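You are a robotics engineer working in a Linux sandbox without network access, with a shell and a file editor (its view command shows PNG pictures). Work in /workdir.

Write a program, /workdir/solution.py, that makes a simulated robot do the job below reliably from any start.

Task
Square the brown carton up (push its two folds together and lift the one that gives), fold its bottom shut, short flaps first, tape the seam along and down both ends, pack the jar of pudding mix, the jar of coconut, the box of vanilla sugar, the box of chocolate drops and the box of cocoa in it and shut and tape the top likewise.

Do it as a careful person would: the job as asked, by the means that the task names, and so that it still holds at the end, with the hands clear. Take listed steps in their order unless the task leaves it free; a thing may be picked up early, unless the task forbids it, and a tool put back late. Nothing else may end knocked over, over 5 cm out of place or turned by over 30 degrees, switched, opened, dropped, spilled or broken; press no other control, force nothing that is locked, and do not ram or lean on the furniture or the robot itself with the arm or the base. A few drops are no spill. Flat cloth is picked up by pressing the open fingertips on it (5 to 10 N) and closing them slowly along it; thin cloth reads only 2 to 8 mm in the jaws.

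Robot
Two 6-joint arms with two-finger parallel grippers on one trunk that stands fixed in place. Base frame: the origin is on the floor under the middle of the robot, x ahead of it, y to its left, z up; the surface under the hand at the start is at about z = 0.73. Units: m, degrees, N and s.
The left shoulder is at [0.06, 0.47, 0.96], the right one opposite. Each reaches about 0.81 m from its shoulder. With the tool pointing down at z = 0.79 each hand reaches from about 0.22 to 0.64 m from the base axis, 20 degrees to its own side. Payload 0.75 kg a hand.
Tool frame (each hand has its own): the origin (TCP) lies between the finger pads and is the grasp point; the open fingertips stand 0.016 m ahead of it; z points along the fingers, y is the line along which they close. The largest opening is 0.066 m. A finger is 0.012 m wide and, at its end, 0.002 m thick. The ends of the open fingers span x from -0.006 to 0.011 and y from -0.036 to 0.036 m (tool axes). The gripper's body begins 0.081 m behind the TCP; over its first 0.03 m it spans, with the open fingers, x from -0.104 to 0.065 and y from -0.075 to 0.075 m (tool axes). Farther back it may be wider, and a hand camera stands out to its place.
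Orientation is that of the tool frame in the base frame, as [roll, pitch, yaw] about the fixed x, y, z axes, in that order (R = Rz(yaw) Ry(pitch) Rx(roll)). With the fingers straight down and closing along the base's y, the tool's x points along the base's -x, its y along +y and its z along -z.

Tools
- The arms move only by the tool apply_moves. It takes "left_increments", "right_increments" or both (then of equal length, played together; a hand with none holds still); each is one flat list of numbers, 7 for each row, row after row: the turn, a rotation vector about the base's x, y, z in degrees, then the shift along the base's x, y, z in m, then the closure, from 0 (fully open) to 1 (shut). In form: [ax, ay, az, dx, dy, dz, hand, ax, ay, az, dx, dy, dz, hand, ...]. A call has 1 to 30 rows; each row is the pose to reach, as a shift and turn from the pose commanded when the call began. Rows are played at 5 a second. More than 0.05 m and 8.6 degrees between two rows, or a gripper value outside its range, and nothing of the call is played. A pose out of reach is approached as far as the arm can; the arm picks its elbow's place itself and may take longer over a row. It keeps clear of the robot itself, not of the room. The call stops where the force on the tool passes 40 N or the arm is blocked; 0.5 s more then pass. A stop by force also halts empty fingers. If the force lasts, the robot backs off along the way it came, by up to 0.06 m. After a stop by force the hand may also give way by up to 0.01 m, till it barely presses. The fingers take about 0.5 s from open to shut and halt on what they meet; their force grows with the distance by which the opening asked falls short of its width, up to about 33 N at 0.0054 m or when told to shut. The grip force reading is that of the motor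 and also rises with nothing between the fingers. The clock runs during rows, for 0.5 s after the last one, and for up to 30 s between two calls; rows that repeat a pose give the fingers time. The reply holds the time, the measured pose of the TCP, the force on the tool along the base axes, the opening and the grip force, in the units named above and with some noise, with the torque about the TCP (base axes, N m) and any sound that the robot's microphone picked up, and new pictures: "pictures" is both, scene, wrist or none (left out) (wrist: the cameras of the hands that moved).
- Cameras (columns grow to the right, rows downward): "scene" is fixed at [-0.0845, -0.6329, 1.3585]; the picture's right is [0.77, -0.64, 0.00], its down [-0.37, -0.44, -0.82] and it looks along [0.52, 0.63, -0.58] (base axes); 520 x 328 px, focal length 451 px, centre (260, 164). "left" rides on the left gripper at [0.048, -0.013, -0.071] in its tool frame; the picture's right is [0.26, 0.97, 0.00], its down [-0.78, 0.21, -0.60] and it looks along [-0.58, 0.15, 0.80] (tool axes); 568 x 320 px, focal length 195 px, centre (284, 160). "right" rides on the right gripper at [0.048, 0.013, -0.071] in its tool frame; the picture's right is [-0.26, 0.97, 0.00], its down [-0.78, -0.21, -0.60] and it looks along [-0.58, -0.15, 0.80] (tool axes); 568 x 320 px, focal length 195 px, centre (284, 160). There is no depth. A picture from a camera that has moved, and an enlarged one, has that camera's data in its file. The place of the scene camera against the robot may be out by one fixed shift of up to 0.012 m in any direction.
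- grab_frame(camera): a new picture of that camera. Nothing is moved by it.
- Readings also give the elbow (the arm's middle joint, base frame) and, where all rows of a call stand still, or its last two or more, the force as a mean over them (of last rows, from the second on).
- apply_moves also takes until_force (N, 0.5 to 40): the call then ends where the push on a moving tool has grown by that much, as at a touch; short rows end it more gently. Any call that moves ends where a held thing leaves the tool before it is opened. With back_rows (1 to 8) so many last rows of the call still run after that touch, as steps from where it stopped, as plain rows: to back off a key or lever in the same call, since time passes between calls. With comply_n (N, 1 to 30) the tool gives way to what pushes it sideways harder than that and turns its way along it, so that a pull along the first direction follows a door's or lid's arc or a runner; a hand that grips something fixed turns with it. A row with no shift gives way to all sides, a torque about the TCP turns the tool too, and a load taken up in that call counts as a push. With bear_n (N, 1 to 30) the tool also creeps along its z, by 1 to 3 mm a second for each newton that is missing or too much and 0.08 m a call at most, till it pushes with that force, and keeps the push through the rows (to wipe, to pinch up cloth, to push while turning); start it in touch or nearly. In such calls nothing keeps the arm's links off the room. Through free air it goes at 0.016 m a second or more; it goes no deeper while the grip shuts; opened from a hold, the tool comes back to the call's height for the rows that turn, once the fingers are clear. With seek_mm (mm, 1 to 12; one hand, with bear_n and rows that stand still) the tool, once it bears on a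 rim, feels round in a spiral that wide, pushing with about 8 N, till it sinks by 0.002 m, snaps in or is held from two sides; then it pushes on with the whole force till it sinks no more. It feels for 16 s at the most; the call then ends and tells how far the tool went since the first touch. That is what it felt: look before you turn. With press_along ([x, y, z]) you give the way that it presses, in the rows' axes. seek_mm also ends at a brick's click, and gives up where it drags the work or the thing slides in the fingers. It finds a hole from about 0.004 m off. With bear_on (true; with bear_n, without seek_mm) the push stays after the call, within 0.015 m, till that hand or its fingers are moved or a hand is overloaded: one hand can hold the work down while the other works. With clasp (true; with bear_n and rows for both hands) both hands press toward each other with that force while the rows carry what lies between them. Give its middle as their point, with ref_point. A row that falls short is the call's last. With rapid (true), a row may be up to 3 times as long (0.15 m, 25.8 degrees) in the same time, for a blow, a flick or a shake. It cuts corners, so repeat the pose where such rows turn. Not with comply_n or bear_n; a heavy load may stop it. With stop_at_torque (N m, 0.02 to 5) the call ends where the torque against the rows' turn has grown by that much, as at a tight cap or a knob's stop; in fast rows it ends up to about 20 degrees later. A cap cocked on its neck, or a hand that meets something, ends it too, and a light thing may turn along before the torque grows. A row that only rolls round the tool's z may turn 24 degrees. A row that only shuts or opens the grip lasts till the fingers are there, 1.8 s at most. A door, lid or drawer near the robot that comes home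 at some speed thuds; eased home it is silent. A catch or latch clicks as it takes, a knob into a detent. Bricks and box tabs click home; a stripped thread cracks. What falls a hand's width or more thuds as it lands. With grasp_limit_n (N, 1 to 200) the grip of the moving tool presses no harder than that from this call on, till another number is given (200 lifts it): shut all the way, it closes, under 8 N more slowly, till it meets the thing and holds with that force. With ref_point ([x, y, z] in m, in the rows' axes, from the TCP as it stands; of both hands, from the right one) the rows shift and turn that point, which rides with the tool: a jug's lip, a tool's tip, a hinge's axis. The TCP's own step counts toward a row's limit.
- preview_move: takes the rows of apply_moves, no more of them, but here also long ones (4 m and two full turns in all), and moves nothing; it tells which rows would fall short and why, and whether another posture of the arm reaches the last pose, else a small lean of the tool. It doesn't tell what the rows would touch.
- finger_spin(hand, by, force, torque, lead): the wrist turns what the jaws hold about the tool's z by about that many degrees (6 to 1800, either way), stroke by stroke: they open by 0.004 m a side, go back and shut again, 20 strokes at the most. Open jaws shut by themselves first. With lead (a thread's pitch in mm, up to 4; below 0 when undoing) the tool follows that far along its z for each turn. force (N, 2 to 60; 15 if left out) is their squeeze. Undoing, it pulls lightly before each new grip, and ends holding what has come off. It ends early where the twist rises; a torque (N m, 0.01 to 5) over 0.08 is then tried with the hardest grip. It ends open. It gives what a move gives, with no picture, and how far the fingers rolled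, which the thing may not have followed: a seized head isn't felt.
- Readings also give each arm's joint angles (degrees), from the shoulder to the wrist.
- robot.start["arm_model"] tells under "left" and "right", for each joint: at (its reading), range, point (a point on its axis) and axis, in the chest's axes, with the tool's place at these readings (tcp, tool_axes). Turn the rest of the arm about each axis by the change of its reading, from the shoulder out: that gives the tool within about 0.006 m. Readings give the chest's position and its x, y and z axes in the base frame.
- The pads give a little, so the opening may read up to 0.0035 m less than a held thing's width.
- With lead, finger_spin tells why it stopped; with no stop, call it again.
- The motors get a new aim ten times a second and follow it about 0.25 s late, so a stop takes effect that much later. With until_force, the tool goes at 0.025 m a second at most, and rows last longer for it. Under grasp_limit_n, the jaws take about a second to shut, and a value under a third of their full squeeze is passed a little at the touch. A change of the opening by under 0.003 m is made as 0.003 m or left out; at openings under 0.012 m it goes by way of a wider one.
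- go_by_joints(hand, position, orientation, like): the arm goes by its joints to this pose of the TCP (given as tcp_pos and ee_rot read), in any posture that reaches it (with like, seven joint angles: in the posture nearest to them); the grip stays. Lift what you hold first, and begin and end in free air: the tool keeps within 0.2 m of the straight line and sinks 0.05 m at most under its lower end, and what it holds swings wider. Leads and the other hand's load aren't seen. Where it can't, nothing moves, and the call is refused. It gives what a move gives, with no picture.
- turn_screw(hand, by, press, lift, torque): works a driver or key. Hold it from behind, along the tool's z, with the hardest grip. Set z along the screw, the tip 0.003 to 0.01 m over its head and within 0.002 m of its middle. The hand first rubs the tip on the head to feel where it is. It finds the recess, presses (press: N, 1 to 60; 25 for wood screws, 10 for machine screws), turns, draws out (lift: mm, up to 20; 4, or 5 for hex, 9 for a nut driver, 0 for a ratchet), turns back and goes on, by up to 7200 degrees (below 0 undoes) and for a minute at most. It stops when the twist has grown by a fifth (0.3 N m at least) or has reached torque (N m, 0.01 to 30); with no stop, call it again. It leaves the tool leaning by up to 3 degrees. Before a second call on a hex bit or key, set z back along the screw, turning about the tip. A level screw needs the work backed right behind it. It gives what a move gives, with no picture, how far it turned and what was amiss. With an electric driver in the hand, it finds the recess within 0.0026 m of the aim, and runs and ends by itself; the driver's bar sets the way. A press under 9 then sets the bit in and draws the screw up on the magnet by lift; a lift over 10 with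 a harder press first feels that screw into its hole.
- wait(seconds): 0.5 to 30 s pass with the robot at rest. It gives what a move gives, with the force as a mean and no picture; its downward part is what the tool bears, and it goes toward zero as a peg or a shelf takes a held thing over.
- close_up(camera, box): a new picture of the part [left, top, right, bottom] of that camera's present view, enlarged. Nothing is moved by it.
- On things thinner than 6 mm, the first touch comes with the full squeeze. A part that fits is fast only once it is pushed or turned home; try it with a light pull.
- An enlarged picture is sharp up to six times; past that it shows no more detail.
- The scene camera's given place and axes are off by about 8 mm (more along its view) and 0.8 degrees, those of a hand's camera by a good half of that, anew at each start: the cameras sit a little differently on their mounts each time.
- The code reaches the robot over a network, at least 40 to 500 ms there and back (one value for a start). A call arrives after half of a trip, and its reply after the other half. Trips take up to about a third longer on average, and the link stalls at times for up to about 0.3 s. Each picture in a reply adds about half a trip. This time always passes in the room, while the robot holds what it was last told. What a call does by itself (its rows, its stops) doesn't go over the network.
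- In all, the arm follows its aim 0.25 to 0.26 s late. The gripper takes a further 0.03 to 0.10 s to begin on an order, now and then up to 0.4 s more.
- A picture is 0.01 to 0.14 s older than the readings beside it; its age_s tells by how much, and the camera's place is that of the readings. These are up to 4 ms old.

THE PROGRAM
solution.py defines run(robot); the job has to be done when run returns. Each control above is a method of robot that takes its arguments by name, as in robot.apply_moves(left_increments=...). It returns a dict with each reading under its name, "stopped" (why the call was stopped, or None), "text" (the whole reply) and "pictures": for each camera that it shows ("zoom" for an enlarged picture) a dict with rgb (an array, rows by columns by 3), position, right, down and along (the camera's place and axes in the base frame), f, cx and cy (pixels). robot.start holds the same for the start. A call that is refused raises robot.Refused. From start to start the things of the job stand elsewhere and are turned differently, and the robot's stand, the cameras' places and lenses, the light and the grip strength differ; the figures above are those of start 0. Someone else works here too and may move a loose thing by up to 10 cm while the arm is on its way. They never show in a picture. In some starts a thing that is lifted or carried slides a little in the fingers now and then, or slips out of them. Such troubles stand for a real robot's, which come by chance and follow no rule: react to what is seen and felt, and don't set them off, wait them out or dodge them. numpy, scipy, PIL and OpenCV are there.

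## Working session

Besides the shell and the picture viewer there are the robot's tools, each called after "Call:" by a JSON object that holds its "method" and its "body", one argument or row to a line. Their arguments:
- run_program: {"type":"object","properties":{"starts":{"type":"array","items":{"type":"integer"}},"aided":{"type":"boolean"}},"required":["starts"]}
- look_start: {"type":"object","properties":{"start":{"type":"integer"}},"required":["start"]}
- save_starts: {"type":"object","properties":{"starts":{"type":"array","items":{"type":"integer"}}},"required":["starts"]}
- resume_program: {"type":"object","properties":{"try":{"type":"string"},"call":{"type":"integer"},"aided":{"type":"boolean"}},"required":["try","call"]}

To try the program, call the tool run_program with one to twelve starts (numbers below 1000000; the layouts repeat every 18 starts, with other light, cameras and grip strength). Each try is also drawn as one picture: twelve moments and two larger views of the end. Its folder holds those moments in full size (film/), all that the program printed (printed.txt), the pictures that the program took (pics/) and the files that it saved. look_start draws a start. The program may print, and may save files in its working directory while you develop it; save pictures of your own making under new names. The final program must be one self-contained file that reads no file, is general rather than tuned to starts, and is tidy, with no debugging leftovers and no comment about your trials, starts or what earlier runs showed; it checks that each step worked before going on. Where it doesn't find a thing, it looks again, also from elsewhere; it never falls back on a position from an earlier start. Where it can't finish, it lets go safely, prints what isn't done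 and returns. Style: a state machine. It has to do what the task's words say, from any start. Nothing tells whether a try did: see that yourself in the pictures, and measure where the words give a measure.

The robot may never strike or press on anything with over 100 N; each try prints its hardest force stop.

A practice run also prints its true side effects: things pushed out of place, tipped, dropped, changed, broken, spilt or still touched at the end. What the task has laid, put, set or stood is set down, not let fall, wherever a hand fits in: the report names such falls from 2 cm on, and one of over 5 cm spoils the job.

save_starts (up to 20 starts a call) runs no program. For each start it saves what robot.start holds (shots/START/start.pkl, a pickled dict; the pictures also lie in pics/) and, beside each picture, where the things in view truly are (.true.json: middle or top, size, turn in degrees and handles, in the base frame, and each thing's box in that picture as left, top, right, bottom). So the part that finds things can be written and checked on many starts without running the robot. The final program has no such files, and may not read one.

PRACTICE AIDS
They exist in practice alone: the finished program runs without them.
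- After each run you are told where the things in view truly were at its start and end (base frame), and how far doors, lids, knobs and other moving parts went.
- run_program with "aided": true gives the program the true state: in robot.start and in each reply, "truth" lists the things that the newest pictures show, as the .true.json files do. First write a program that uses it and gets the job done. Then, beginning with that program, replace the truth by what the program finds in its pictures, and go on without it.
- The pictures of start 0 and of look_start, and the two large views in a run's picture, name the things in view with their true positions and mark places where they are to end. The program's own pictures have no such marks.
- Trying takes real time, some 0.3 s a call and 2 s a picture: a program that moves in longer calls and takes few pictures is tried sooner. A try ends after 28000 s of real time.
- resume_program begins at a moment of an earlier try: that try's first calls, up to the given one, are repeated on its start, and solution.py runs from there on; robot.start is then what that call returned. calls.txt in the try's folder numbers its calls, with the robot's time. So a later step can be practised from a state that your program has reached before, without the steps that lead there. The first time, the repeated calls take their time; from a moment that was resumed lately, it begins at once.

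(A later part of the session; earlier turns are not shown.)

```bash
cd /workdir && sed -n 700,980p src/d_job.py
```

```text
        def far(angle, width=OPEN, against=0, force=8):
            """One left finger on the far flap; when that is down, the other one lies against the wall."""
            push = n * against - carton.flap_axes(-Y, angle)[1] * force * bent(-Y, angle)
            point = carton.on_flap(-Y, angle, np.interp(angle, [50, 90], [0.057, 0.047]), 0.004) + t * 0.04
            return {LEFT: finger(point, tool(carton.yaw + 145, 46, -28), width, push)}

        def near(angle, force=7):
            push = -carton.flap_axes(Y, angle)[1] * force * bent(Y, angle)
            return {RIGHT: tips(carton.on_flap(Y, angle, 0.058, 0.004) + t * 0.025, tool(carton.yaw - 90, 50), 0, push)}

        rig.travel({**between(rest, 0.04, 0.085), LEFT: shifted(far(carton.angle(-Y) - 15)[LEFT], -n * 0.025)})
        rig.go(between(rest, 0.04, 0.025), settle=1)
        rig.go(between(rest, 0.04), step=0.01, settle=1)
        rig.go(between(rest), rows=3)
        rig.go(*[between(angle, force=3) for angle in range(rest + 3, 94, 3)])
        for _ in range(3):
            sunk = (LENGTH / 2 - FLAP - rig.opening(RIGHT) / 2) / FINGER_TAPER
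            above_level = rig.tip(RIGHT)[2] + sunk - (TABLE + carton.hinge - CARD)
            if above_level > 0.003 and sunk < 0.036:
                rig.go(rig.by(RIGHT, -Z * min(above_level + 0.002, 0.008)), rows=2)
        note('down', rig.opening(RIGHT))
        rig.go(*map(far, np.arange(carton.angle(-Y) - 15, 98, 8)), far(98), far(98, 0.056))
        note('far', rig.opening(LEFT))
        self.check_flat(LEFT, rig.tip(LEFT) - rig.arm[LEFT].R[:, 1] * 0.028)
        carton.numbers[[4, 5, 7]] = 88, 88, 53
        rig.go(between(92, 0.04), between(92, 0.04, 0.11))
        rig.travel({RIGHT: shifted(near(carton.angle(Y) - 15)[RIGHT], n * 0.025)})
        rig.go(*[{**near(angle), **far(98, 0.056, 5 * cos(angle) * bent(Y, angle))}
                 for angle in (*np.arange(carton.angle(Y) - 15, 97, 7), 98)])
        note('near')
        self.check_flat(RIGHT, rig.tip(RIGHT))
        carton.numbers[6] = 53
        rig.wait(10)
        rig.go(*[{**near(angle, 0), **far(angle, force=0)} for angle in (95, 80, 65, 50, 30)], step=0.012)
        rig.go({**rig.by(LEFT, Z * 0.07), **rig.by(RIGHT, Z * 0.07)})
        rig.obstacles['carton'] = carton.box()
        return 'fetch_gun'

    def check_flat(self, hand, fingertip):
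        note('flat', fingertip[2] - TABLE - self.carton.hinge, look=False)
        if fingertip[2] > TABLE + self.carton.hinge + 0.018:
            raise Trouble(f'the flap under the {hand} hand does not go down')

    # ------------------------------------------------------------ taping

    def gun_grasps(self, place, slack):
        """Ways to come at the tape gun's handle, turned by up to `slack`, the best first."""
        found = []
        for skew, tilt in itertools.product(np.linspace(-slack, slack, 7), (6, 11, 16, 21, 26)):
            grasp = GUN_GRASP._replace(askew=Rz(skew) @ Ry(tilt))
            down = grasp.taking(place)
            path = [grasp.taking(place, back) for back in (0.07, 0.05, 0.025)] + [shifted(down, Z * z) for z in (0, 0.04, 0.08, 0.12)]
            room, spare = self.rig.rate(RIGHT, path, ignore=[self.gun.name, 'load'])
            if room > 0 and spare > 3:
                found.append(grasp._replace(cost=abs(skew) / 2 + tilt / 3 - min(spare, 16) - min(room, 0.008) * 500))
        return sorted(found, key=lambda grasp: grasp.cost)

    def fetch_gun(self):
        """Takes the tape gun, once the long flaps are seen to lie over the short ones."""
        if min(self.inspect().numbers[6:]) < 30:
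            self.count('folding the long flaps')
            return 'fold_longs'
        self.done.add('shutting the ' + self.end())
        self.take_gun()
        return 'hold_shut'

    def take_gun(self):
        if RIGHT not in self.holding:
            self.pick(self.gun, lambda: self.gun_grasps(self.gun.place, 12))

    def hold_shut(self):
        """The left fingertips press both long flaps down, at the near end of the seam."""
        rig, carton = self.rig, self.carton

        def astride(height, width, force=0):
            return {LEFT: tips(carton.at(0.085, 0, carton.hinge + height), tool(carton.yaw + 180, 42), width, -Z * force)}

        rig.travel({**astride(0.08, OPEN), RIGHT: Roller(rig, carton).goal(-0.15, 0.075, 70)})
        rig.go(astride(0.048, OPEN), settle=1)
        rig.go(astride(0.028, 0.06, 3), astride(0.014, 0.04, 8), astride(0.002, 0.028, 16), step=0.006)
        note('held')
        self.check_flat(LEFT, rig.tip(LEFT))
        return 'tape'

    def tape(self):
        """One strip: up the far wall, along the seam and down the near wall, where the blade cuts it."""
        rig, carton = self.rig, self.carton
        roller, t, end = Roller(rig, carton), carton.axes[:, 0], LENGTH / 2 + CARD + ROLLER_RADIUS

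        def aside(height, force=0):
            return {LEFT: tips(carton.at(0.02, -0.052, carton.hinge + height), tool(carton.yaw + 125, 34, -20), 0, -Z * force)}

        self.check_hold(RIGHT)
        roller.to(-end - 0.02, 0.02, 70)
        for force in (13, 15, 17):
            roller.to(-end - 0.01, -0.05, 70)
            rig.go({LEFT: Goal(push=-t * 3 - Z * 16)})
            far = roller.lay((1, 0), -end, (-0.05, -0.034, -0.018, -0.004), 70, force)
            if roller.at()[0] > -end + 0.042:
                raise Trouble('the carton has slid away from the roller')
            rig.go({LEFT: Goal(push=-Z * 16)})
            if far > 1:
                break
        roller.to(-end - 0.006, 0, 70)
        roller.to(-end - 0.003, 0.026, 70)
        roller.to(-0.105, 0.022, 70)
        top = roller.lay((0, -1), ROLLER_RADIUS - 0.002, np.arange(-0.105, -0.02, 0.02), 70, 8)
        note('begun')
        rig.go(rig.by(LEFT, Z * 0.03), rig.by(LEFT, Z * 0.08 + t * 0.05 - carton.axes[:, 1] * 0.08), step=0.015)
        carton.numbers[4:] = 88
        top += roller.lay((0, -1), ROLLER_RADIUS - 0.002, np.arange(-0.002, 0.11, 0.022), 65, 8)
        rig.travel(aside(0.04))
        rig.go(aside(0.01), aside(0.002, 16), step=0.008)
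        roller.to(0.112, 0.024, 60)
        for beyond in (0.008, 0.022):
            roller.to(end + beyond + 0.004, 0.02, 30)
            roller.to(end + beyond, -0.008, 30)
            if roller.at()[2] < 0:
                break
        else:
            raise Trouble('the roller does not go down the near wall')
        near = roller.lay((-1, 0), end - 0.004, (-0.008, -0.024, -0.04, -0.056), 30, 8)
        roller.to(end - 0.004, -0.06, 52, (-8, 0))
        roller.to(end + 0.025, -0.05, 45)
        roller.to(end + 0.03, 0.08, 45)
        rig.go(rig.by(LEFT, Z * 0.06))
        note('taped', [far, top, near])
        if min(far, near) < 2 or top < 6:
            raise Trouble('the tape has not taken everywhere')
        self.strips += 1
        return 'stow_gun'

    def stow_gun(self):
        """Lays the tape gun back where it was: head first, as it hangs in the fingers."""
        rig = self.rig
        self.take_gun()
        grasp = first(self.gun_grasps(self.gun_home, 15), 'the tape gun cannot be put back')
        down, droop = grasp.taking(self.gun_home, width=0), -0.19 * grasp.askew[2, 0]
        rig.travel({RIGHT: shifted(down, Z * (0.05 + droop))}, settle=1)
        self.check_hold(RIGHT)
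        rig.go({RIGHT: shifted(down, Z * (0.01 + droop))}, step=0.015)
        rig.go({RIGHT: shifted(down, -Z * 0.003)}, step=0.006)
        self.gun.place = self.gun_home + Z * heading(grasp.askew[:, 0])
        rig.obstacles[self.gun.name] = self.gun.box()
        self.let_go(RIGHT, 0.05)
        rig.go({RIGHT: grasp.taking(self.gun_home, 0.07)}, step=0.02)
        return 'judge_tape'

    def judge_tape(self):
        """Goes on if a whole strip has been laid, and is seen to hold the flaps down."""
        carton = self.inspect()
        laid, self.strips = self.strips, 0
        note('share', carton.taped_share(self.views) * 100, look=False)
        if not laid or carton.taped_share(self.views) < 0.7 or min(carton.numbers[6:]) < 80:
            self.count('taping', 3)
            return 'fetch_gun'
        self.done.add('taping the ' + self.end())
        return 'tip_over' if self.end() == 'bottom' else 'finish'

    # ------------------------------------------------------------ turning the carton over

    def tip_over(self):
        """A quarter turn, with the long walls clasped between the fingertips of both hands."""
        rig, carton = self.rig, self.carton
        start, end = carton.numbers[:3], np.array([max(0.41, self.packing_place[0]), -0.03, 175])

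        def clasp(hand, part, gap=0., force=0, lift=0.012):
            x, y, yaw = start + (end - start) * part
            tilt, axes, out = 90 * part, Rz(yaw) @ Ry(-90 * part), Y * MIRROR[hand]
            middle = on_table(x, y) + Z * (0.1135 * sin(tilt) + 0.1255 * cos(tilt) + lift + 0.012 * sin(2 * tilt))
            R = axes @ Ry(swing) @ frame(-out * cos(lean) - X * sin(lean), Z * side)
            return tips(middle + axes @ out * (WIDTH / 2 + CARD + gap), R, OPEN, -axes @ out * force)

        paths = {}
        for hand in HANDS:
            plans = []
            for lean, swing, side in itertools.product((10, 20, 30, 40), range(-60, 16, 15), (1, -1)):
                path = ([clasp(hand, 0, 0.028, 0, 0), clasp(hand, 0, 0.008, 0, 0), clasp(hand, 0, 0, 9, 0)]
                        + [clasp(hand, part, 0, 9) for part in np.linspace(0, 1, 10)]
                        + [clasp(hand, 1, 0, 9, -0.002), clasp(hand, 1, 0.008, 0, 0), clasp(hand, 1, 0.028, 0, 0.01)])
                room, spare = rig.rate(hand, path, ignore=['carton'])
                plans.append((min(room, 0.02) * 1000 + min(spare, 20) - lean / 4, path, lean, swing, side))
            note('best', *np.array(max(plans, key=lambda plan: plan[0]), object)[[0, 2, 3, 4]], look=False)
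            paths[hand] = max(plans, key=lambda plan: plan[0])[1]
        keys = [dict(zip(HANDS, goals)) for goals in zip(*paths.values())]
        rig.travel(keys[0])
        rig.go(keys[1], settle=1)
        rig.go(keys[2], rows=4)
        note('clasped')
        self.turning_into(Carton('on its side', [*(end - [0, 0, 180]), 0, 0, 0, 0, 0]))
        rig.go(*keys[3:-3], step=0.012)
        note('turned')
        rig.go(*keys[-3:], step=0.006)
        note('released')
        return 'judge_rest'

    # ------------------------------------------------------------ packing

    def splay(self):
        """Bends both long flaps outward, each with one finger, to make room for the hand."""
        if self.shift(self.packing_place):
            return 'splay'
        rig, carton = self.rig, self.carton
        if max(carton.numbers[6:]) < -25:
            return 'pack'
        self.count('bending the flaps outward')

        def hook(hand, angle, force=0, back=0.):
            out = Y * MIRROR[hand]
            R = carton.axes @ Ry(lean) @ frame(-Z * cos(tilt) - out * sin(tilt), out * side)
            point = carton.on_flap(out, angle, 0.054, -0.002) + R[:, 1] * side * 0.025 - R[:, 2] * back
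            return tips(point, R, 0.05, carton.flap_axes(out, angle)[1] * force)

        paths = {}
        for hand in HANDS:
            plans, now = [], carton.angle(Y * MIRROR[hand])
            for lean, tilt, side in itertools.product((0, 15, 30, -15), (25, 35), (1, -1)):
                path = ([hook(hand, now + 27, 0, 0.05), hook(hand, now + 27)]
                        + [hook(hand, now + (-72 - now) * part, 8 * min(1, part * 3)) for part in np.linspace(0, 1, 10)]
                        + [hook(hand, -55), hook(hand, -20), hook(hand, -15, 0, 0.06)])
                room, spare = rig.rate(hand, path, ignore=['carton'])
                plans.append((min(room, 0.02) * 1000 + min(spare, 20) - abs(lean) / 5 - tilt / 5, path, lean, tilt, side))
            note('best', *np.array(max(plans, key=lambda plan: plan[0]), object)[[0, 2, 3, 4]], look=False)
            paths[hand] = max(plans, key=lambda plan: plan[0])[1]
        keys = [dict(zip(HANDS, goals)) for goals in zip(*paths.values())]
        rig.travel(keys[0], settle=1)
        rig.go(*keys[1:-3], step=0.01)
        note('bent')
        rig.wait(5)
        rig.go(*keys[-3:], step=0.012)
        carton.numbers[6:] = -38
        rig.obstacles['carton'] = carton.box()
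        return 'splay'

    def pack(self):
        """Sets the next of the goods down in its place in the carton, while the right hand's camera looks on."""
        rig, carton = self.rig, self.carton
        thing = next((thing for thing in self.goods if thing.place is not None), None)
        if thing is None:
            return 'fold_shorts'
        a, n, yaw, lean, tilt = SLOTS[thing.name]
        if not self.grasps(thing, LEFT, (lean,)):
            self.count(f'getting at the {thing.name}')
            waiting = [other for other in self.goods if other.place is not None]
            self.move_aside(sorted(waiting, key=lambda other: norm(other.place[:2] - thing.place[:2])))
            return 'pack'
        grasp = self.pick(thing, lambda: self.grasps(thing, LEFT, (lean,)))

        def over(height, width=0.):
            R = carton.axes @ Rz(yaw) @ Rx(tilt) @ Ry(lean) @ DOWN @ grasp.goal.R.T
            return {LEFT: grasp.holding(carton.at(a, n, 2 * CARD + height), R, width=width)}

        rig.travel(over(0.19), settle=1)
        self.check_hold(LEFT)
        if carton.measure(self.sight.look('scene', *HANDS)) < 0.4:
            raise Trouble('the carton cannot be made out')
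        rig.go(over(0.19), over(0.075), settle=1)
        rig.go(over(0.003), step=0.012)
        note('lowered', rig.opening(LEFT))
        self.check_hold(LEFT)
        if rig.pose(LEFT)[0][2] > rig.arm[LEFT].p[2] + 0.012:
            raise Trouble(f'the {thing.name} does not go down')
        rig.go(over(-0.002), step=0.005)
        thing.place = None
        self.done.add('packing the ' + thing.name)
        self.let_go(LEFT, min(OPEN, thing.waist + 0.013))
        rig.go(over(0.06, None), over(0.17, None))
        packed(self, thing)
        return 'pack'


def first(options, complaint):
    if not options:
        raise Trouble(complaint)
    return options[0]
```

```bash
cd /workdir && cat src/b_rig.py
```

```text
# ---------------------------------------------------------------- moving the arms

# How far each joint trails its aim: by friction, by more friction and by sag for each metre of the
# leverage that the arm's weight has on it, and by giving way to each N m of a push.
FRICTION, MORE_FRICTION = np.array([0.22, 0.42, 0.42, 0.2, 0.28, 0.25]), np.array([0, 0.62, 0.16, 1, 0, 0])
SAG, GIVE = np.array([0, 1.2, 0.5, 2.5, 1.3, 0]), np.array([0.25, 0.2, 0.2, 0.75, 0.5, 5.5])
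FURNITURE = [Box(np.array([0.5, 0, TABLE - 0.25]), np.eye(3), np.array([1, 2, 0.245])),
             Box(np.array([0, 0, 0.6]), np.eye(3), np.array([0.183, 0.615, 0.24]))]


def fell_short(text, rows):
    """Whether the reply to a move tells of a row that was missed widely, or of the last one."""
    misses = re.findall(r'row (\d+): [^;]*; short by ([\d.]+) m and ([\d.]+) deg', text)
    return 'as far as the arm can' in text and not (
        misses and all(int(row) < rows and float(shift) < 0.015 and float(spin) < 6 for row, shift, spin in misses))


class Arm:
    """One arm's plan in true joint angles, and the aim that brings its soft joints there."""

    def __init__(self, hand, reading):
        self.hand = hand
        self.zero = np.zeros(6)       # true joint angles less the read ones
        self.width = OPEN
        self.load = np.zeros((0, 4))  # what it carries, as balls in the tool frame
        self.lever = np.zeros(3)      # where it pushes, in the tool frame
        self.adopt(reading)

    def read_joints(self, reading):
        return np.delete(reading[self.hand + '_joint angles'], 2)

    def read_pose(self, reading):
        return (np.array(reading[self.hand + '_tcp_pos']),
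                Rotation.from_euler('xyz', reading[self.hand + '_ee_rot'], degrees=True).as_matrix())

    def adopt(self, reading):
        """Plan on from where the arm stands."""
        self.sent = self.read_pose(reading)
        self.q = self.read_joints(reading) + self.zero
        self.p, self.R = links(self.hand, self.q)[:2]
        self.way, self.bias, self.push = np.zeros(6), np.zeros(6), np.zeros(3)

    def rezero(self, zero):
        self.q, self.zero = self.q + zero - self.zero, zero
        self.p, self.R = links(self.hand, self.q)[:2]

    def row(self, q):
        """The pose to command, and the closure, for the arm to come to q and exert its push."""
        self.way = np.clip(self.way + (q - self.q) / 0.15, -1, 1)
        self.q, arm = q, links(self.hand, q)
        slopes = jacobian(self.hand, arm)
        torque = np.r_[self.push, np.cross(arm.R @ self.lever, self.push)] @ slopes
        leverage = -slopes[2]
        leverage[1:3] += np.cross([arm.elbow + arm.wrist - 2 * SHOULDER[self.hand], arm.wrist - arm.elbow], -Z) @ arm.axes[1]
        trail = self.way * (FRICTION + MORE_FRICTION * np.abs(leverage)) - SAG * leverage + GIVE * torque
        aim = links(self.hand, q - self.zero + trail + self.bias)
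        return aim.p, aim.R, float(np.clip(1 - self.width / OPEN, 0, 1))

    def balls(self, q, width=None, laden=True):
        body = arm_balls(self.hand, q, self.width if width is None else width)
        return np.vstack([body, moved(self.load, *links(self.hand, q)[:2])]) if laden and len(self.load) else body


class Rig:
    """Both arms, and what they have to keep clear of."""

    def __init__(self, robot):
        self.robot = robot
        self.reading = dict(robot.start)
        self.arm = {hand: Arm(hand, robot.start) for hand in HANDS}
        self.obstacles = {}
        self.heard = ''

    def call(self, control, **arguments):
        try:
            reply = getattr(self.robot, control)(**arguments)
        except self.robot.Refused as refusal:
            raise Trouble(f'{control} was refused: {refusal}')
        self.reading.update(reply)
        self.heard += ' '.join(line for line in reply['text'].split('\n') if line.startswith('heard'))
        return reply

    def wait(self, seconds):
        self.call('wait', seconds=seconds)

    def joints(self, hand):
        return self.arm[hand].read_joints(self.reading) + self.arm[hand].zero

    def pose(self, hand):
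        """Where the tool truly is."""
        arm = self.arm[hand]
        p, R = arm.read_pose(self.reading)
        read, true = links(hand, arm.read_joints(self.reading)), links(hand, self.joints(hand))
        return true.p + p - read.p, true.R @ read.R.T @ R

    def tip(self, hand):
        p, R = self.pose(hand)
        return p + R @ FINGERTIP

    def opening(self, hand):
        return self.reading[hand + '_opening']

    def send(self, rows, **options):
        """Plays rows (hand -> list of pose and closure), cutting up those that are too long."""
        short, at = {hand: [] for hand in rows}, {hand: self.arm[hand].sent for hand in rows}
        for row in zip(*rows.values()):
            steps = {hand: (p - at[hand][0], turn_of(R @ at[hand][1].T), closure)
                     for hand, (p, R, closure) in zip(rows, row)}
            count = int(max(max(norm(shift) / 0.048, norm(spin) / 8.3) for shift, spin, _ in steps.values())) + 1
            for hand, (shift, spin, closure) in steps.items():
                short[hand] += [(at[hand][0] + shift * k / count, turn(spin * k / count) @ at[hand][1], closure)
                                for k in range(1, count + 1)]
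                at[hand] = short[hand][-1][:2]
        for first in range(0, max(map(len, short.values())), 30):
            increments = {}
            for hand, path in short.items():
                arm, part = self.arm[hand], path[first:first + 30]
                increments[hand + '_increments'] = [float(value) for p, R, closure in part for value in
                                                    (*turn_of(R @ arm.sent[1].T), *(p - arm.sent[0]), closure)]
                arm.sent = part[-1][:2]
            reply = self.call('apply_moves', **increments, pictures='none', **options)
            if reply['stopped'] or fell_short(reply['text'], len(part)):
                for hand in rows:
                    self.arm[hand].adopt(reply)
                raise Trouble(reply['stopped'] or 'a pose was out of reach')

    def go(self, *keys, step=0.025, spin=5, rows=1, settle=0, **options):
        """Straight lines through keys (hand -> Goal), at `step` and `spin` a row at most."""
        path = {hand: [] for hand in HANDS if any(hand in key for key in keys)}
        before = {hand: dict(vars(self.arm[hand])) for hand in path}
        for key in keys:
            legs, count = {}, rows
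            for hand in path:
                arm = self.arm[hand]
                goal = key.get(hand, Goal(push=arm.push))
                p, R = arm.p if goal.p is None else goal.p, arm.R if goal.R is None else goal.R
                push = np.zeros(3) if goal.push is None else goal.push
                legs[hand] = arm.p, p - arm.p, arm.R, turn_of(R @ arm.R.T), arm.push, push - arm.push
                arm.p, arm.R, arm.width = p, R, arm.width if goal.width is None else goal.width
                count = max(count, int(np.ceil(max(norm(legs[hand][1]) / step, norm(legs[hand][3]) / spin))))
            for part, (hand, leg) in itertools.product(np.arange(1, count + 1) / count, legs.items()):
                arm, (p, shift, R, roll, push, more) = self.arm[hand], leg
                q = follow(hand, p + shift * part, turn(roll * part) @ R, arm.q)
                if margin(q) < min(0, margin(arm.q) - 0.01):
                    for each in path:
                        vars(self.arm[each]).update(before[each])
                    raise Trouble(f'the {hand} arm cannot follow its path')
                arm.push = push + more * part
                path[hand].append(arm.row(q))
        self.send(path, **options)
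        for _ in range(settle):
            self.settle(*path)

    def settle(self, *hands):
        """Takes up what the joints have fallen short by; for hands that touch nothing."""
        hands = [hand for hand in hands if norm(self.pose(hand)[0] - self.arm[hand].p) > 0.0012]
        for hand in hands:
            arm = self.arm[hand]
            short = np.clip(arm.q - self.joints(hand), -2, 2)
            arm.bias = arm.bias + short * 0.6
            arm.way = np.clip(arm.way + np.where(np.abs(short) > 0.15, np.sign(short), 0), -1, 1)
        if hands:
            self.send({hand: [self.arm[hand].row(self.arm[hand].q)] for hand in hands})

    def by(self, hand, shift, width=None):
        return {hand: Goal(self.arm[hand].p + shift, width=width)}

    def grip(self, hand, width, **options):
        self.go({hand: Goal(width=width, push=self.arm[hand].push)}, rows=3, **options)
        return self.opening(hand)

    def anchor(self, hand):
        """At the start and after a stop the motors' aim is not the measured pose; this ties the two."""
        arm = self.arm[hand]
        q = arm.q - arm.zero
        aim = links(hand, q)
        self.call('go_by_joints', hand=hand, position=aim.p.tolist(), like=np.insert(q, 2, 0).tolist(),
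                  orientation=Rotation.from_matrix(aim.R).as_euler('xyz', degrees=True).tolist())
        arm.adopt(self.reading)
        arm.sent = aim.p, aim.R

    def room(self, hand, q, other=None, width=None, ignore=()):
        """How near the arm at q comes to an obstacle or to the balls of the other arm."""
        balls = self.arm[hand].balls(q, width, 'load' not in ignore)
        gap = box_gap(balls, FURNITURE + [box for name, box in self.obstacles.items() if name not in ignore])
        return gap if other is None else min(gap, ball_gap(balls[::2], other[::2]) - 0.01)

    def route(self, hand, goal, other):
        """A free way in joint space to the joint angles `goal`, with two bends at most."""
        start, dice = self.arm[hand].q, np.random.default_rng(0)
        ends = [(links(hand, q).p, self.room(hand, q, other) - 0.003) for q in (start, goal)]

        def free(a, b):
            count = int(np.abs((b - a) / [4, 4, 4, 8, 8, 10]).max()) + 1
            for part in (dice.permutation(count) + 0.5) / count:
                q = a + (b - a) * part
                at = links(hand, q).p
                if self.room(hand, q, other) < min(0.03, *(gap + 0.2 * norm(at - p) for p, gap in ends)):
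                    return False
            return True

        ways = [[start, goal]]
        for i in range(500):
            bend = dice.normal(size=6) * [15, 15, 20, 20, 20, 20] * (0.3 + i / 300) - [0, 12, 0, 0, 0, 0]
            parts = [dice.uniform(0.1, 0.9)] if i % 2 else [0.1, 0.9]
            via = [start + (goal - start) * part + bend for part in parts]
            if all(margin(q) > 5 and q[4] > 10 for q in via):
                ways.append([start, *via, goal])
        for way in sorted(ways, key=lambda way: np.abs(np.diff(way, axis=0) * [2, 2, 2, 1, 1, 1]).max(1).sum()):
            if all(free(a, b) for a, b in zip(way, way[1:])):
                return self.paced(hand, way)
        raise Trouble(f'the {hand} arm finds no free way')

    def paced(self, hand, way):
        """The joint angles of each row along a way."""
        path, pace = [], 0.7 if len(self.arm[hand].load) else 1
        for a, b in zip(way, way[1:]):
            poses = [links(hand, a + (b - a) * part) for part in np.linspace(0, 1, 6)]
            most = max(max(norm(m.p - n.p) / 0.04, norm(turn_of(m.R @ n.R.T)) / 7.8) for m, n in zip(poses, poses[1:]))
            count = int(max(5 * most, np.abs(b - a).max() / 13) / pace) + 1
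            path += [a + (b - a) * k / count for k in range(1, count + 1)]
        return path

    def travel(self, goals, settle=0):
        """Takes hands (hand -> Goal) through free air, both at once where that is safe."""
        ends = {hand: joints_for(hand, goal.p, goal.R) for hand, goal in goals.items()}
        for hand, goal in goals.items():
            if margin(ends[hand]) < 0:
                raise Trouble(f'the {hand} arm cannot reach its goal')
            arm = self.arm[hand]
            arm.width, arm.bias, arm.push = arm.width if goal.width is None else goal.width, np.zeros(6), np.zeros(3)
        at = {hand: self.arm[hand].balls(self.arm[hand].q) for hand in HANDS}
        order = sorted(goals, key=lambda hand: -ball_gap(self.arm[hand].balls(ends[hand]), at[OTHER[hand]]))
        paths = {}
        for hand in order:
            paths[hand] = self.route(hand, ends[hand], at[OTHER[hand]])
            at[hand] = self.arm[hand].balls(ends[hand])
        if len(order) == 2:
            first, second = order
            for lag in range(0, len(paths[first]) + 4, 4):
                late = [self.arm[second].q] * lag + paths[second]
                pairs = zip(paths[first][1::2], (late + late[-1:] * len(paths[first]))[1::2])
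                if all(ball_gap(self.arm[first].balls(a)[::2], self.arm[second].balls(b)[::2]) > 0.05 for a, b in pairs):
                    break
            paths[second] = late
        count = max(map(len, paths.values()))
        rows = {hand: [self.arm[hand].row(q) for q in (path + path[-1:] * count)[:count]] for hand, path in paths.items()}
        for hand in goals:
            self.arm[hand].p, self.arm[hand].R = links(hand, ends[hand])[:2]
        self.send(rows)
        for hand in goals:
            if np.abs(self.joints(hand) - ends[hand]).max() > 8:
                self.arm[hand].adopt(self.reading)
                raise Trouble(f'the {hand} arm ended in another posture')
        for _ in range(settle):
            self.settle(*goals)

    def rate(self, hand, goals, ignore=(), other=None):
        """The least room (m) along a path of goals, and its least margin (degrees) to a joint's end or a straight wrist."""
        q, room, spare = None, np.inf, np.inf
        for goal in goals:
            last, q = q, joints_for(hand, goal.p, goal.R, q)
            if margin(q) < 0 or (last is not None and np.abs(q - last)[3] > 70):
                return -1., -99.
            room, spare = min(room, self.room(hand, q, other, goal.width, ignore)), min(spare, margin(q), abs(q[4]))
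        return room, spare
```

```bash
cd /workdir && cat tp.py t43.py sm.sh dev.py hooks.py build.py; ls runs/082_start34 | head -40
```

```text
import re,sys,glob
for d in sorted(glob.glob(f'runs/{sys.argv[1]}_start*')):
    txt=open(d+'/log.txt').read()
    for seg in txt.split('== tape call')[1:]:
        seg=seg.split('\n== ')[0]; rows=re.findall(r'#\d+ \[\s*(\S+)\s+(\S+)\] (\d+) \[([^]]*)\] \[([^]]*)\] \[([^]]*)\] (\S+) ?(.*)',seg)
        i=[k for k,r in enumerate(rows) if r[0]=='-105']
        res=re.findall(r'taped #\d+ (\[[^]]*\])',seg) or ['X']
        if not i: print(d[-2:],'--'); continue
        i=i[0]; wall=rows[i-3]
        f=lambda r:','.join(r[3].split())+'/'+r[6][1:]+('r' if 'rip' in r[7] else '')+('s' if 'snap' in r[7] else '')
        print(d[-2:],f(wall),'F'+wall[5].split()[0],'|',*[f(r).ljust(16) for r in rows[i+1:i+7]],re.sub(' +',' ',res[0]))
import pickle,sys,numpy as np,types
import solution as S
from solution import *
rows=[]
for f in sys.argv[1:]:
    views,rest,was,spread,fit_=pickle.load(open(f,'rb')); c=Carton(rest,fit_.x); r=[]
    for v in views:
        o=[]
        for face in ('top','far','near'):
            u,n=np.meshgrid(np.linspace(-1,1,120),np.linspace(-0.075,0.075,100)); e=LENGTH/2+CARD
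            P={'top':[u*0.11,n,0*u+c.hinge+CARD],'far':[0*u-e,n,c.hinge-0.045+u*0.045],'near':[0*u+e,n,c.hinge-0.045+u*0.045]}[face]
            P=c.origin+np.dstack(P)@c.axes.T; uv,d=v.project(P); uv=uv.astype(np.float32)
            N={'top':Z,'far':-c.axes[:,0],'near':c.axes[:,0]}[face]; ok=unit(v.pose[0]-P.mean((0,1)))@N>0.1
            im=cv2.remap(v.rgb,uv,None,cv2.INTER_LINEAR)*ok; hue,st,br=v.colours
            sm=cv2.remap(np.clip(st*160,0,255).astype(np.uint8),uv,None,cv2.INTER_LINEAR)*ok
            o.append(np.vstack([im,np.dstack([sm]*3)]).astype(np.uint8))
            if ok and face=='top': print(f[5:],v.camera,'tape hue,st',np.median(sample(hue,uv[42:58])).round(),np.median(sample(st,uv[42:58])).round(2),'card',np.median(sample(hue,uv[10:25])).round(),np.median(sample(st,uv[10:25])).round(2))
        r.append(np.hstack(o))
    rows.append(np.hstack(r[:3]))
cv2.imwrite('m.png',np.vstack(rows)[...,::-1])
# summary of a run: sh sm.sh 082
for d in runs/$1_start*; do f=$d/log.txt; echo "${d#*start}: $(grep -oE 'taped #[0-9]+ \[[^]]*\]' $f | sed -E 's/taped #[0-9]+ //' | tr '\n' ' ') share $(grep -E '^   share' $f | awk '{printf "%s ",$3}') $(grep -oE 'Not done: [^,]*|is packed' $f) $(tail -1 $f | awk '{print "t",$7,"real",$9}')"; grep -nE "^[a-z_ ]+: |CRASH|SHORT|Error" $f | grep -v "Not done" | cut -c1-${2:-110} | sed 's/^/      /' | head -${3:-6}; done
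# ================= development hooks
import os, pickle, sys, time, types
np.set_printoptions(precision=3, suppress=True, linewidth=200)
_m = types.ModuleType('solmod'); sys.modules['solmod'] = _m
for _k, _v in list(globals().items()):
    if isinstance(_v, type) and _v.__module__ == Job.__module__: _v.__module__ = 'solmod'; setattr(_m, _k, _v)
class Spy:
    def __init__(s, robot): s.r = robot; s.n = 0; s.start = robot.start; s.Refused = robot.Refused; s.truth = {}; s.last = robot.start; s.note(robot.start); s.log = []
    def note(s, r):
        for t in r.get('truth') or []: s.truth[t['name']] = dict(t, at=s.n)
    def __getattr__(s, k):
        f = getattr(s.r, k)
        def g(**a):
            s.n += 1; r = f(**a); s.last = {**s.last, **r}; s.note(r)
            if r.get('stopped'): print('   STOP call', s.n, r['stopped'][:200])
            for l in r['text'].split('\n'):
                if 'as far as the arm can' in l and k != 'preview_move': print('   SHORT call', s.n, l[-400:])
            return r
        return g
def key(r): return np.r_[r['clock'] / 5, r['left_joint angles'], r['right_joint angles']]
def save(job):
    spy = job.rig.robot; job.rig.wait(0.5); job.rig.robot = None; rd = job.rig.reading; job.rig.reading = {}
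    pickle.dump((job, spy.n, spy.truth), open('/workdir/ck/' + '_'.join('%.1f' % v for v in key(spy.last)) + '.ck', 'wb')); job.rig.robot = spy; job.rig.reading = rd
def nearest(r):
    fs = [f for f in os.listdir('/workdir/ck') if f.endswith('.ck')]; d = [np.abs(np.array(f[:-3].split('_'), float) - key(r)) for f in fs]
    d = [e.max() + e[0] + e.sum() / 5 for e in d]; print('checkpoint distance', np.sort(d)[:2], 'clock', r['clock'])
    return '/workdir/ck/' + fs[int(np.argmin(d))]
exec(open('/workdir/hooks.py').read())
def run(robot):
    import traceback
    out = sys.stdout; sys.stdout = open('log.txt', 'w', buffering=1)
    try: run_(robot)
    except Exception: traceback.print_exc(file=sys.stdout, limit=-4)
    sys.stdout = out
def run_(robot):
    spy = Spy(robot); t0 = time.time()
    if robot.start['clock'] > 0:
        f = nearest(robot.start)
        old, spy.n, truth = pickle.load(open(f, 'rb')); spy.truth = {**truth, **spy.truth}; job = Job(spy)
        for o, n in ((old.rig, job.rig), (old, job)):
            for k, v in vars(n).items(): vars(o).setdefault(k, v)
        job = old; job.rig.robot = spy; job.rig.reading = dict(robot.start); resumed(job)
    else: job = Job(spy)
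    global JOB; JOB = job
    if 'experiment' in globals(): experiment(job)
    while job.state and job.state != STOP_AT:
        save(job); s = job.state; print(f'== {s} call {spy.n} t {spy.last["clock"]:.0f} real {time.time()-t0:.0f} cpu {time.process_time():.0f}', flush=True)
        job.step(); after(job, s)
    save(job); print(f'== END {job.state} call {spy.n} t {spy.last["clock"]:.0f} real {time.time()-t0:.0f} cpu {time.process_time():.0f}')
def resumed(job):
    if job.state is None: job.state = RESUME_AS
    for t, fresh in zip(job.goods + [job.gun], goods() + [tape_gun()]): t.waist, t.balls, t.marks = fresh.waist, fresh.balls, fresh.marks
def flap_truth(spy, fresh=6):
    o = {}
    for k, t in spy.truth.items():
        if 'now' in t and 'carton' in k and t['at'] > spy.n - fresh:
            w = k.split()[2:]
            if w[1] == 'wall': o['w'] = round(180 - t['now'], 1) if w[0] == 'back' else t['now']
            elif abs(t['now']) > 0.3: o[w[0][0] + w[1][0].upper()] = t['now']
    return o
def true_carton(spy, fresh=6):
    th = flap_truth(spy, 999).get('w', 2.)
    d = np.array([0, -cos(th), sin(th)]); n = np.array([0, sin(th), cos(th)]); h = Z * CARD; V = Y * 0.11; A = []; B = []
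    M = {'front': (h / 2, -Z, 0.0505), 'back': (h * 1.5 + 0.15 * d, Z, 0.0505), 'left': (h + V + 0.075 * d + 0.00175 * n, n, 0.047), 'right': (h - V + 0.075 * d - 0.00175 * n, -n, 0.047)}
    for k, t in spy.truth.items():
        if 'now' in t and 'carton' in k and t['at'] > spy.n - fresh:
            w = k.split()[2:]; c, n, e = M[w[0]]
            if w[1] == 'wall': A.append(c); B.append(t['centre']); continue
            sg = 1 if w[1] == 'top' else -1
            A += [c + sg * e * X, c + sg * (e + 0.0375 * cos(t['now'])) * X - n * 0.0375 * sin(t['now'])]; B += [t['pivot'], t['centre']]
    if len(A) < 5: return None
    A = np.array(A); B = np.array(B); G = Rotation.align_vectors(B - B.mean(0), A - A.mean(0))[0].as_matrix(); C = B.mean(0) - G @ A.mean(0)
    if abs(G[2, 0]) < 0.7: return np.r_[C[:2], heading(G[:, 0]), np.degrees(np.arccos(min(1, G[2, 2])))]
    mid = C + G @ (M['front'][0] + M['back'][0]) / 2
    return np.r_[mid[:2], (heading(G[:, 1]) - 45) % 180 + 45, np.degrees(np.arccos(min(1, abs(G[2, 0]))))]
def note(tag, *values, look=True):
    rig = JOB.rig; spy = rig.robot; s = ''
    if look and spy.truth and not OFFLINE:
        rig.call('grab_frame', camera='scene'); t = true_carton(spy, 1); s = ' '.join(f'{k}={v}' for k, v in sorted(flap_truth(spy, 1).items())) + f' at {t}'
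    mm = lambda v: v if isinstance(v, str) else (np.asarray(v) * 1000).round(1) if np.abs(v).max() < 0.3 else np.round(v, 2)
    lag = [((rig.pose(h)[0] - rig.arm[h].p) * 1000).round() for h in HANDS]
    if tag == 'roll': return print('    ', f'#{spy.n}', *[str(mm(v)).replace('. ', ' ').replace('.]', ']').replace('  ', ' ') for v in [np.round(v, 3) if np.size(v) > 1 else v for v in values]])
    print('  ', tag, f'#{spy.n}', *map(mm, values), '|', s, '| lag', *lag, 'F', *[round(norm(rig.reading[h + '_wrist_force'])) for h in HANDS])
OFFLINE = False
def thing_error(spy, t):
    c = [v for k, v in spy.truth.items() if ('jar' if 'jar' in t.name else t.name.split()[-1]) in k]
    if not c or t.place is None: return 'unknown  '
    v = min(c, key=lambda v: norm(v['centre'][:2] - t.place[:2]))
    return f"{((t.place[:2] - v['centre'][:2]) * 1000).round()} {0 if 'jar' in t.name else wrap(t.place[2] - v['yaw'], 180):.1f} tilt {v['tilt']}"
_fit = fit; LAST = []
def fit(views, model, x, spread, colour, reaches):
    f = _fit(views, model, x, spread, colour, reaches); LAST.append(f)
    if len(x) > 20: print('calibration quality', round(f.quality, 2), 'L', f.x[3:9].round(1), (f.x[9:12]*1000).round(), 'R', f.x[15:21].round(1), (f.x[21:24]*1000).round())
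    return f
def bare_views(views):
    for v in views: v.scores = {}; vars(v).pop('colours', None)
    return views
_find = Job.find_things
def find_things(job, views):
    pickle.dump((bare_views(views), job.carton, job.sight.errors, job.rig.robot.truth, job.rig.robot.log), open('survey.pkl', 'wb')); _find(job, views)
Job.find_things = find_things
_measure = Carton.measure
def measure(c, views):
    LAST.clear(); was = c.numbers.copy(); good = _measure(c, views); f = max(LAST, key=lambda f: f.quality); spread = None; spy = JOB.rig.robot; t = true_carton(spy, 3) if spy.truth else None
    print('   measured', f'#{spy.n}', c.rest, f'q {good:.2f}/{len(LAST)}', c.numbers[:2], c.numbers[2:].round(), *(() if t is None else ('err', ((f.x[:3] - t[:3]) * [1000, 1000, 1]).round(1), ' '.join(f'{k}={v}' for k, v in sorted(flap_truth(spy, 3).items())))))
    pickle.dump((bare_views(views), c.rest, was, spread, f), open(f'm{spy.n}.pkl', 'wb'))
    return good
Carton.measure = measure
_sees = Job.sees
def sees(job, thing, views, reach=0.16):
    LAST.clear(); was = thing.place; good = _sees(job, thing, views, reach); spy = job.rig.robot
    print('   sees', f'#{spy.n}', thing.name, good, f'q {LAST[0].quality:.2f}/{len(LAST)} moved', ((thing.place - was) * [1000, 1000, 1]).round(), 'err', thing_error(spy, thing))
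    if len(LAST) > 1: pickle.dump((bare_views(views), thing, was), open(f's{spy.n}.pkl', 'wb'))
    return good
Job.sees = sees
_travel = Rig.travel
def travel(rig, goals, settle=0):
    _travel(rig, goals, 0)
    for h in goals: a = rig.arm[h]; rig.robot.log.append((h, a.q.copy(), rig.joints(h) - a.q, a.way.copy(), rig.reading[h + '_wrist_force']))
    for _ in range(settle): rig.settle(*goals)
Rig.travel = travel
def after(job, state):
    spy = job.rig.robot
    if state == 'tell_jars' and spy.truth and job.state == 'clear':
        print('   jars right:', [norm(np.array(spy.truth[t.name]['centre'][:2]) - t.place[:2]) < 0.02 for t in job.goods[:2]])
        print('  ', '; '.join(f'{t.name.split()[-1]} {thing_error(spy, t)[:-7]}' for t in job.goods + [job.gun]))
        t = spy.truth.get('carton leaflet'); b = job.rig.obstacles['leaflet']
        print('   leaflet', (b.centre - b.axes @ [0.05, 0, 0.15])[:2], round(heading(b.axes[:, 0])), t and ((np.array(t['centre']) - Rz(t['yaw'] + 90)[:, 0] * 0.0965)[:2], t['yaw'] + 90), 'edge', round(job.edge, 3), job.opening_place, job.work_place, job.packing_place)

_save = save
def save(job):
    views, job.views = job.views, []; _save(job); job.views = views
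RESUME_AS = 'splay'
def gun_in_hand(job):
    spy = job.rig.robot; job.rig.call('grab_frame', camera='right'); t = spy.truth.get('red tape gun')
    if t: p, R = job.rig.pose(RIGHT); G = R @ GUN_GRASP.goal.R.T; print('   gun off (gun axes)', ((np.array(t['centre']) - p - G @ (Z * 0.029 - GUN_GRASP.goal.p)) @ G * 1000).round(1), t['yaw'], t['tilt'], 'model', round(heading(G[:, 0])), round(np.degrees(np.arccos(G[2, 2]))), 'fresh', spy.n - t['at'])
_after = after
def after(job, state):
    _after(job, state)
    if state in ('hold_shut', 'tape') and not OFFLINE and job.rig.robot.truth: gun_in_hand(job)

def packed(job, thing):
    spy = job.rig.robot
    if OFFLINE or not spy.truth: return
    job.rig.call('grab_frame', camera='left'); job.rig.call('grab_frame', camera='scene'); t = true_carton(spy, 2); o = []
    for k, v in spy.truth.items():
        if ('jar' in k or 'box' in k) and v['at'] > spy.n - 2 and t is not None:
            p = (np.array(v['centre']) - on_table(*t[:2])) @ Rz(t[2])
            if norm(p) < 0.15: o.append(f"{k.split()[-1]} {(p * 1000).round()} {wrap(v['yaw'] - t[2], 180):.0f} tilt {v['tilt']}")
    print('   packed', SLOTS[thing.name], '|', '; '.join(o), t)

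def faulted(e):
    import traceback
    if not isinstance(e, Trouble): print('CRASH', traceback.format_exc(limit=-3))
import glob,sys
src='\n\n'.join(open(f).read() for f in sorted(glob.glob('/workdir/src/*.py')))
if len(sys.argv)>1 and sys.argv[1]=='final': open('/workdir/solution.py','w').write(src)
else:
    dev=open('/workdir/dev.py').read().replace("exec(open('/workdir/hooks.py').read())",open('/workdir/hooks.py').read())
    if len(sys.argv)>2: dev+=open('/workdir/'+sys.argv[2]).read()
    open('/workdir/solution.py','w').write(src+'\nSTOP_AT=%r\n'%(sys.argv[1] if len(sys.argv)>1 else None)+dev)
compile(open('/workdir/solution.py').read(),'solution.py','exec')
calls.txt
film
film.png
log.txt
m113.pkl
m125.pkl
m148.pkl
m172.pkl
m190.pkl
m195.pkl
m208.pkl
m220.pkl
m241.pkl
m312.pkl
m327.pkl
m345.pkl
m350.pkl
m361.pkl
m374.pkl
m398.pkl
m420.pkl
m461.pkl
m484.pkl
m499.pkl
m511.pkl
m524.pkl
m537.pkl
m561.pkl
m632.pkl
pics
printed.txt
s245.pkl
s52.pkl
s564.pkl
solution.py
survey.pkl
```

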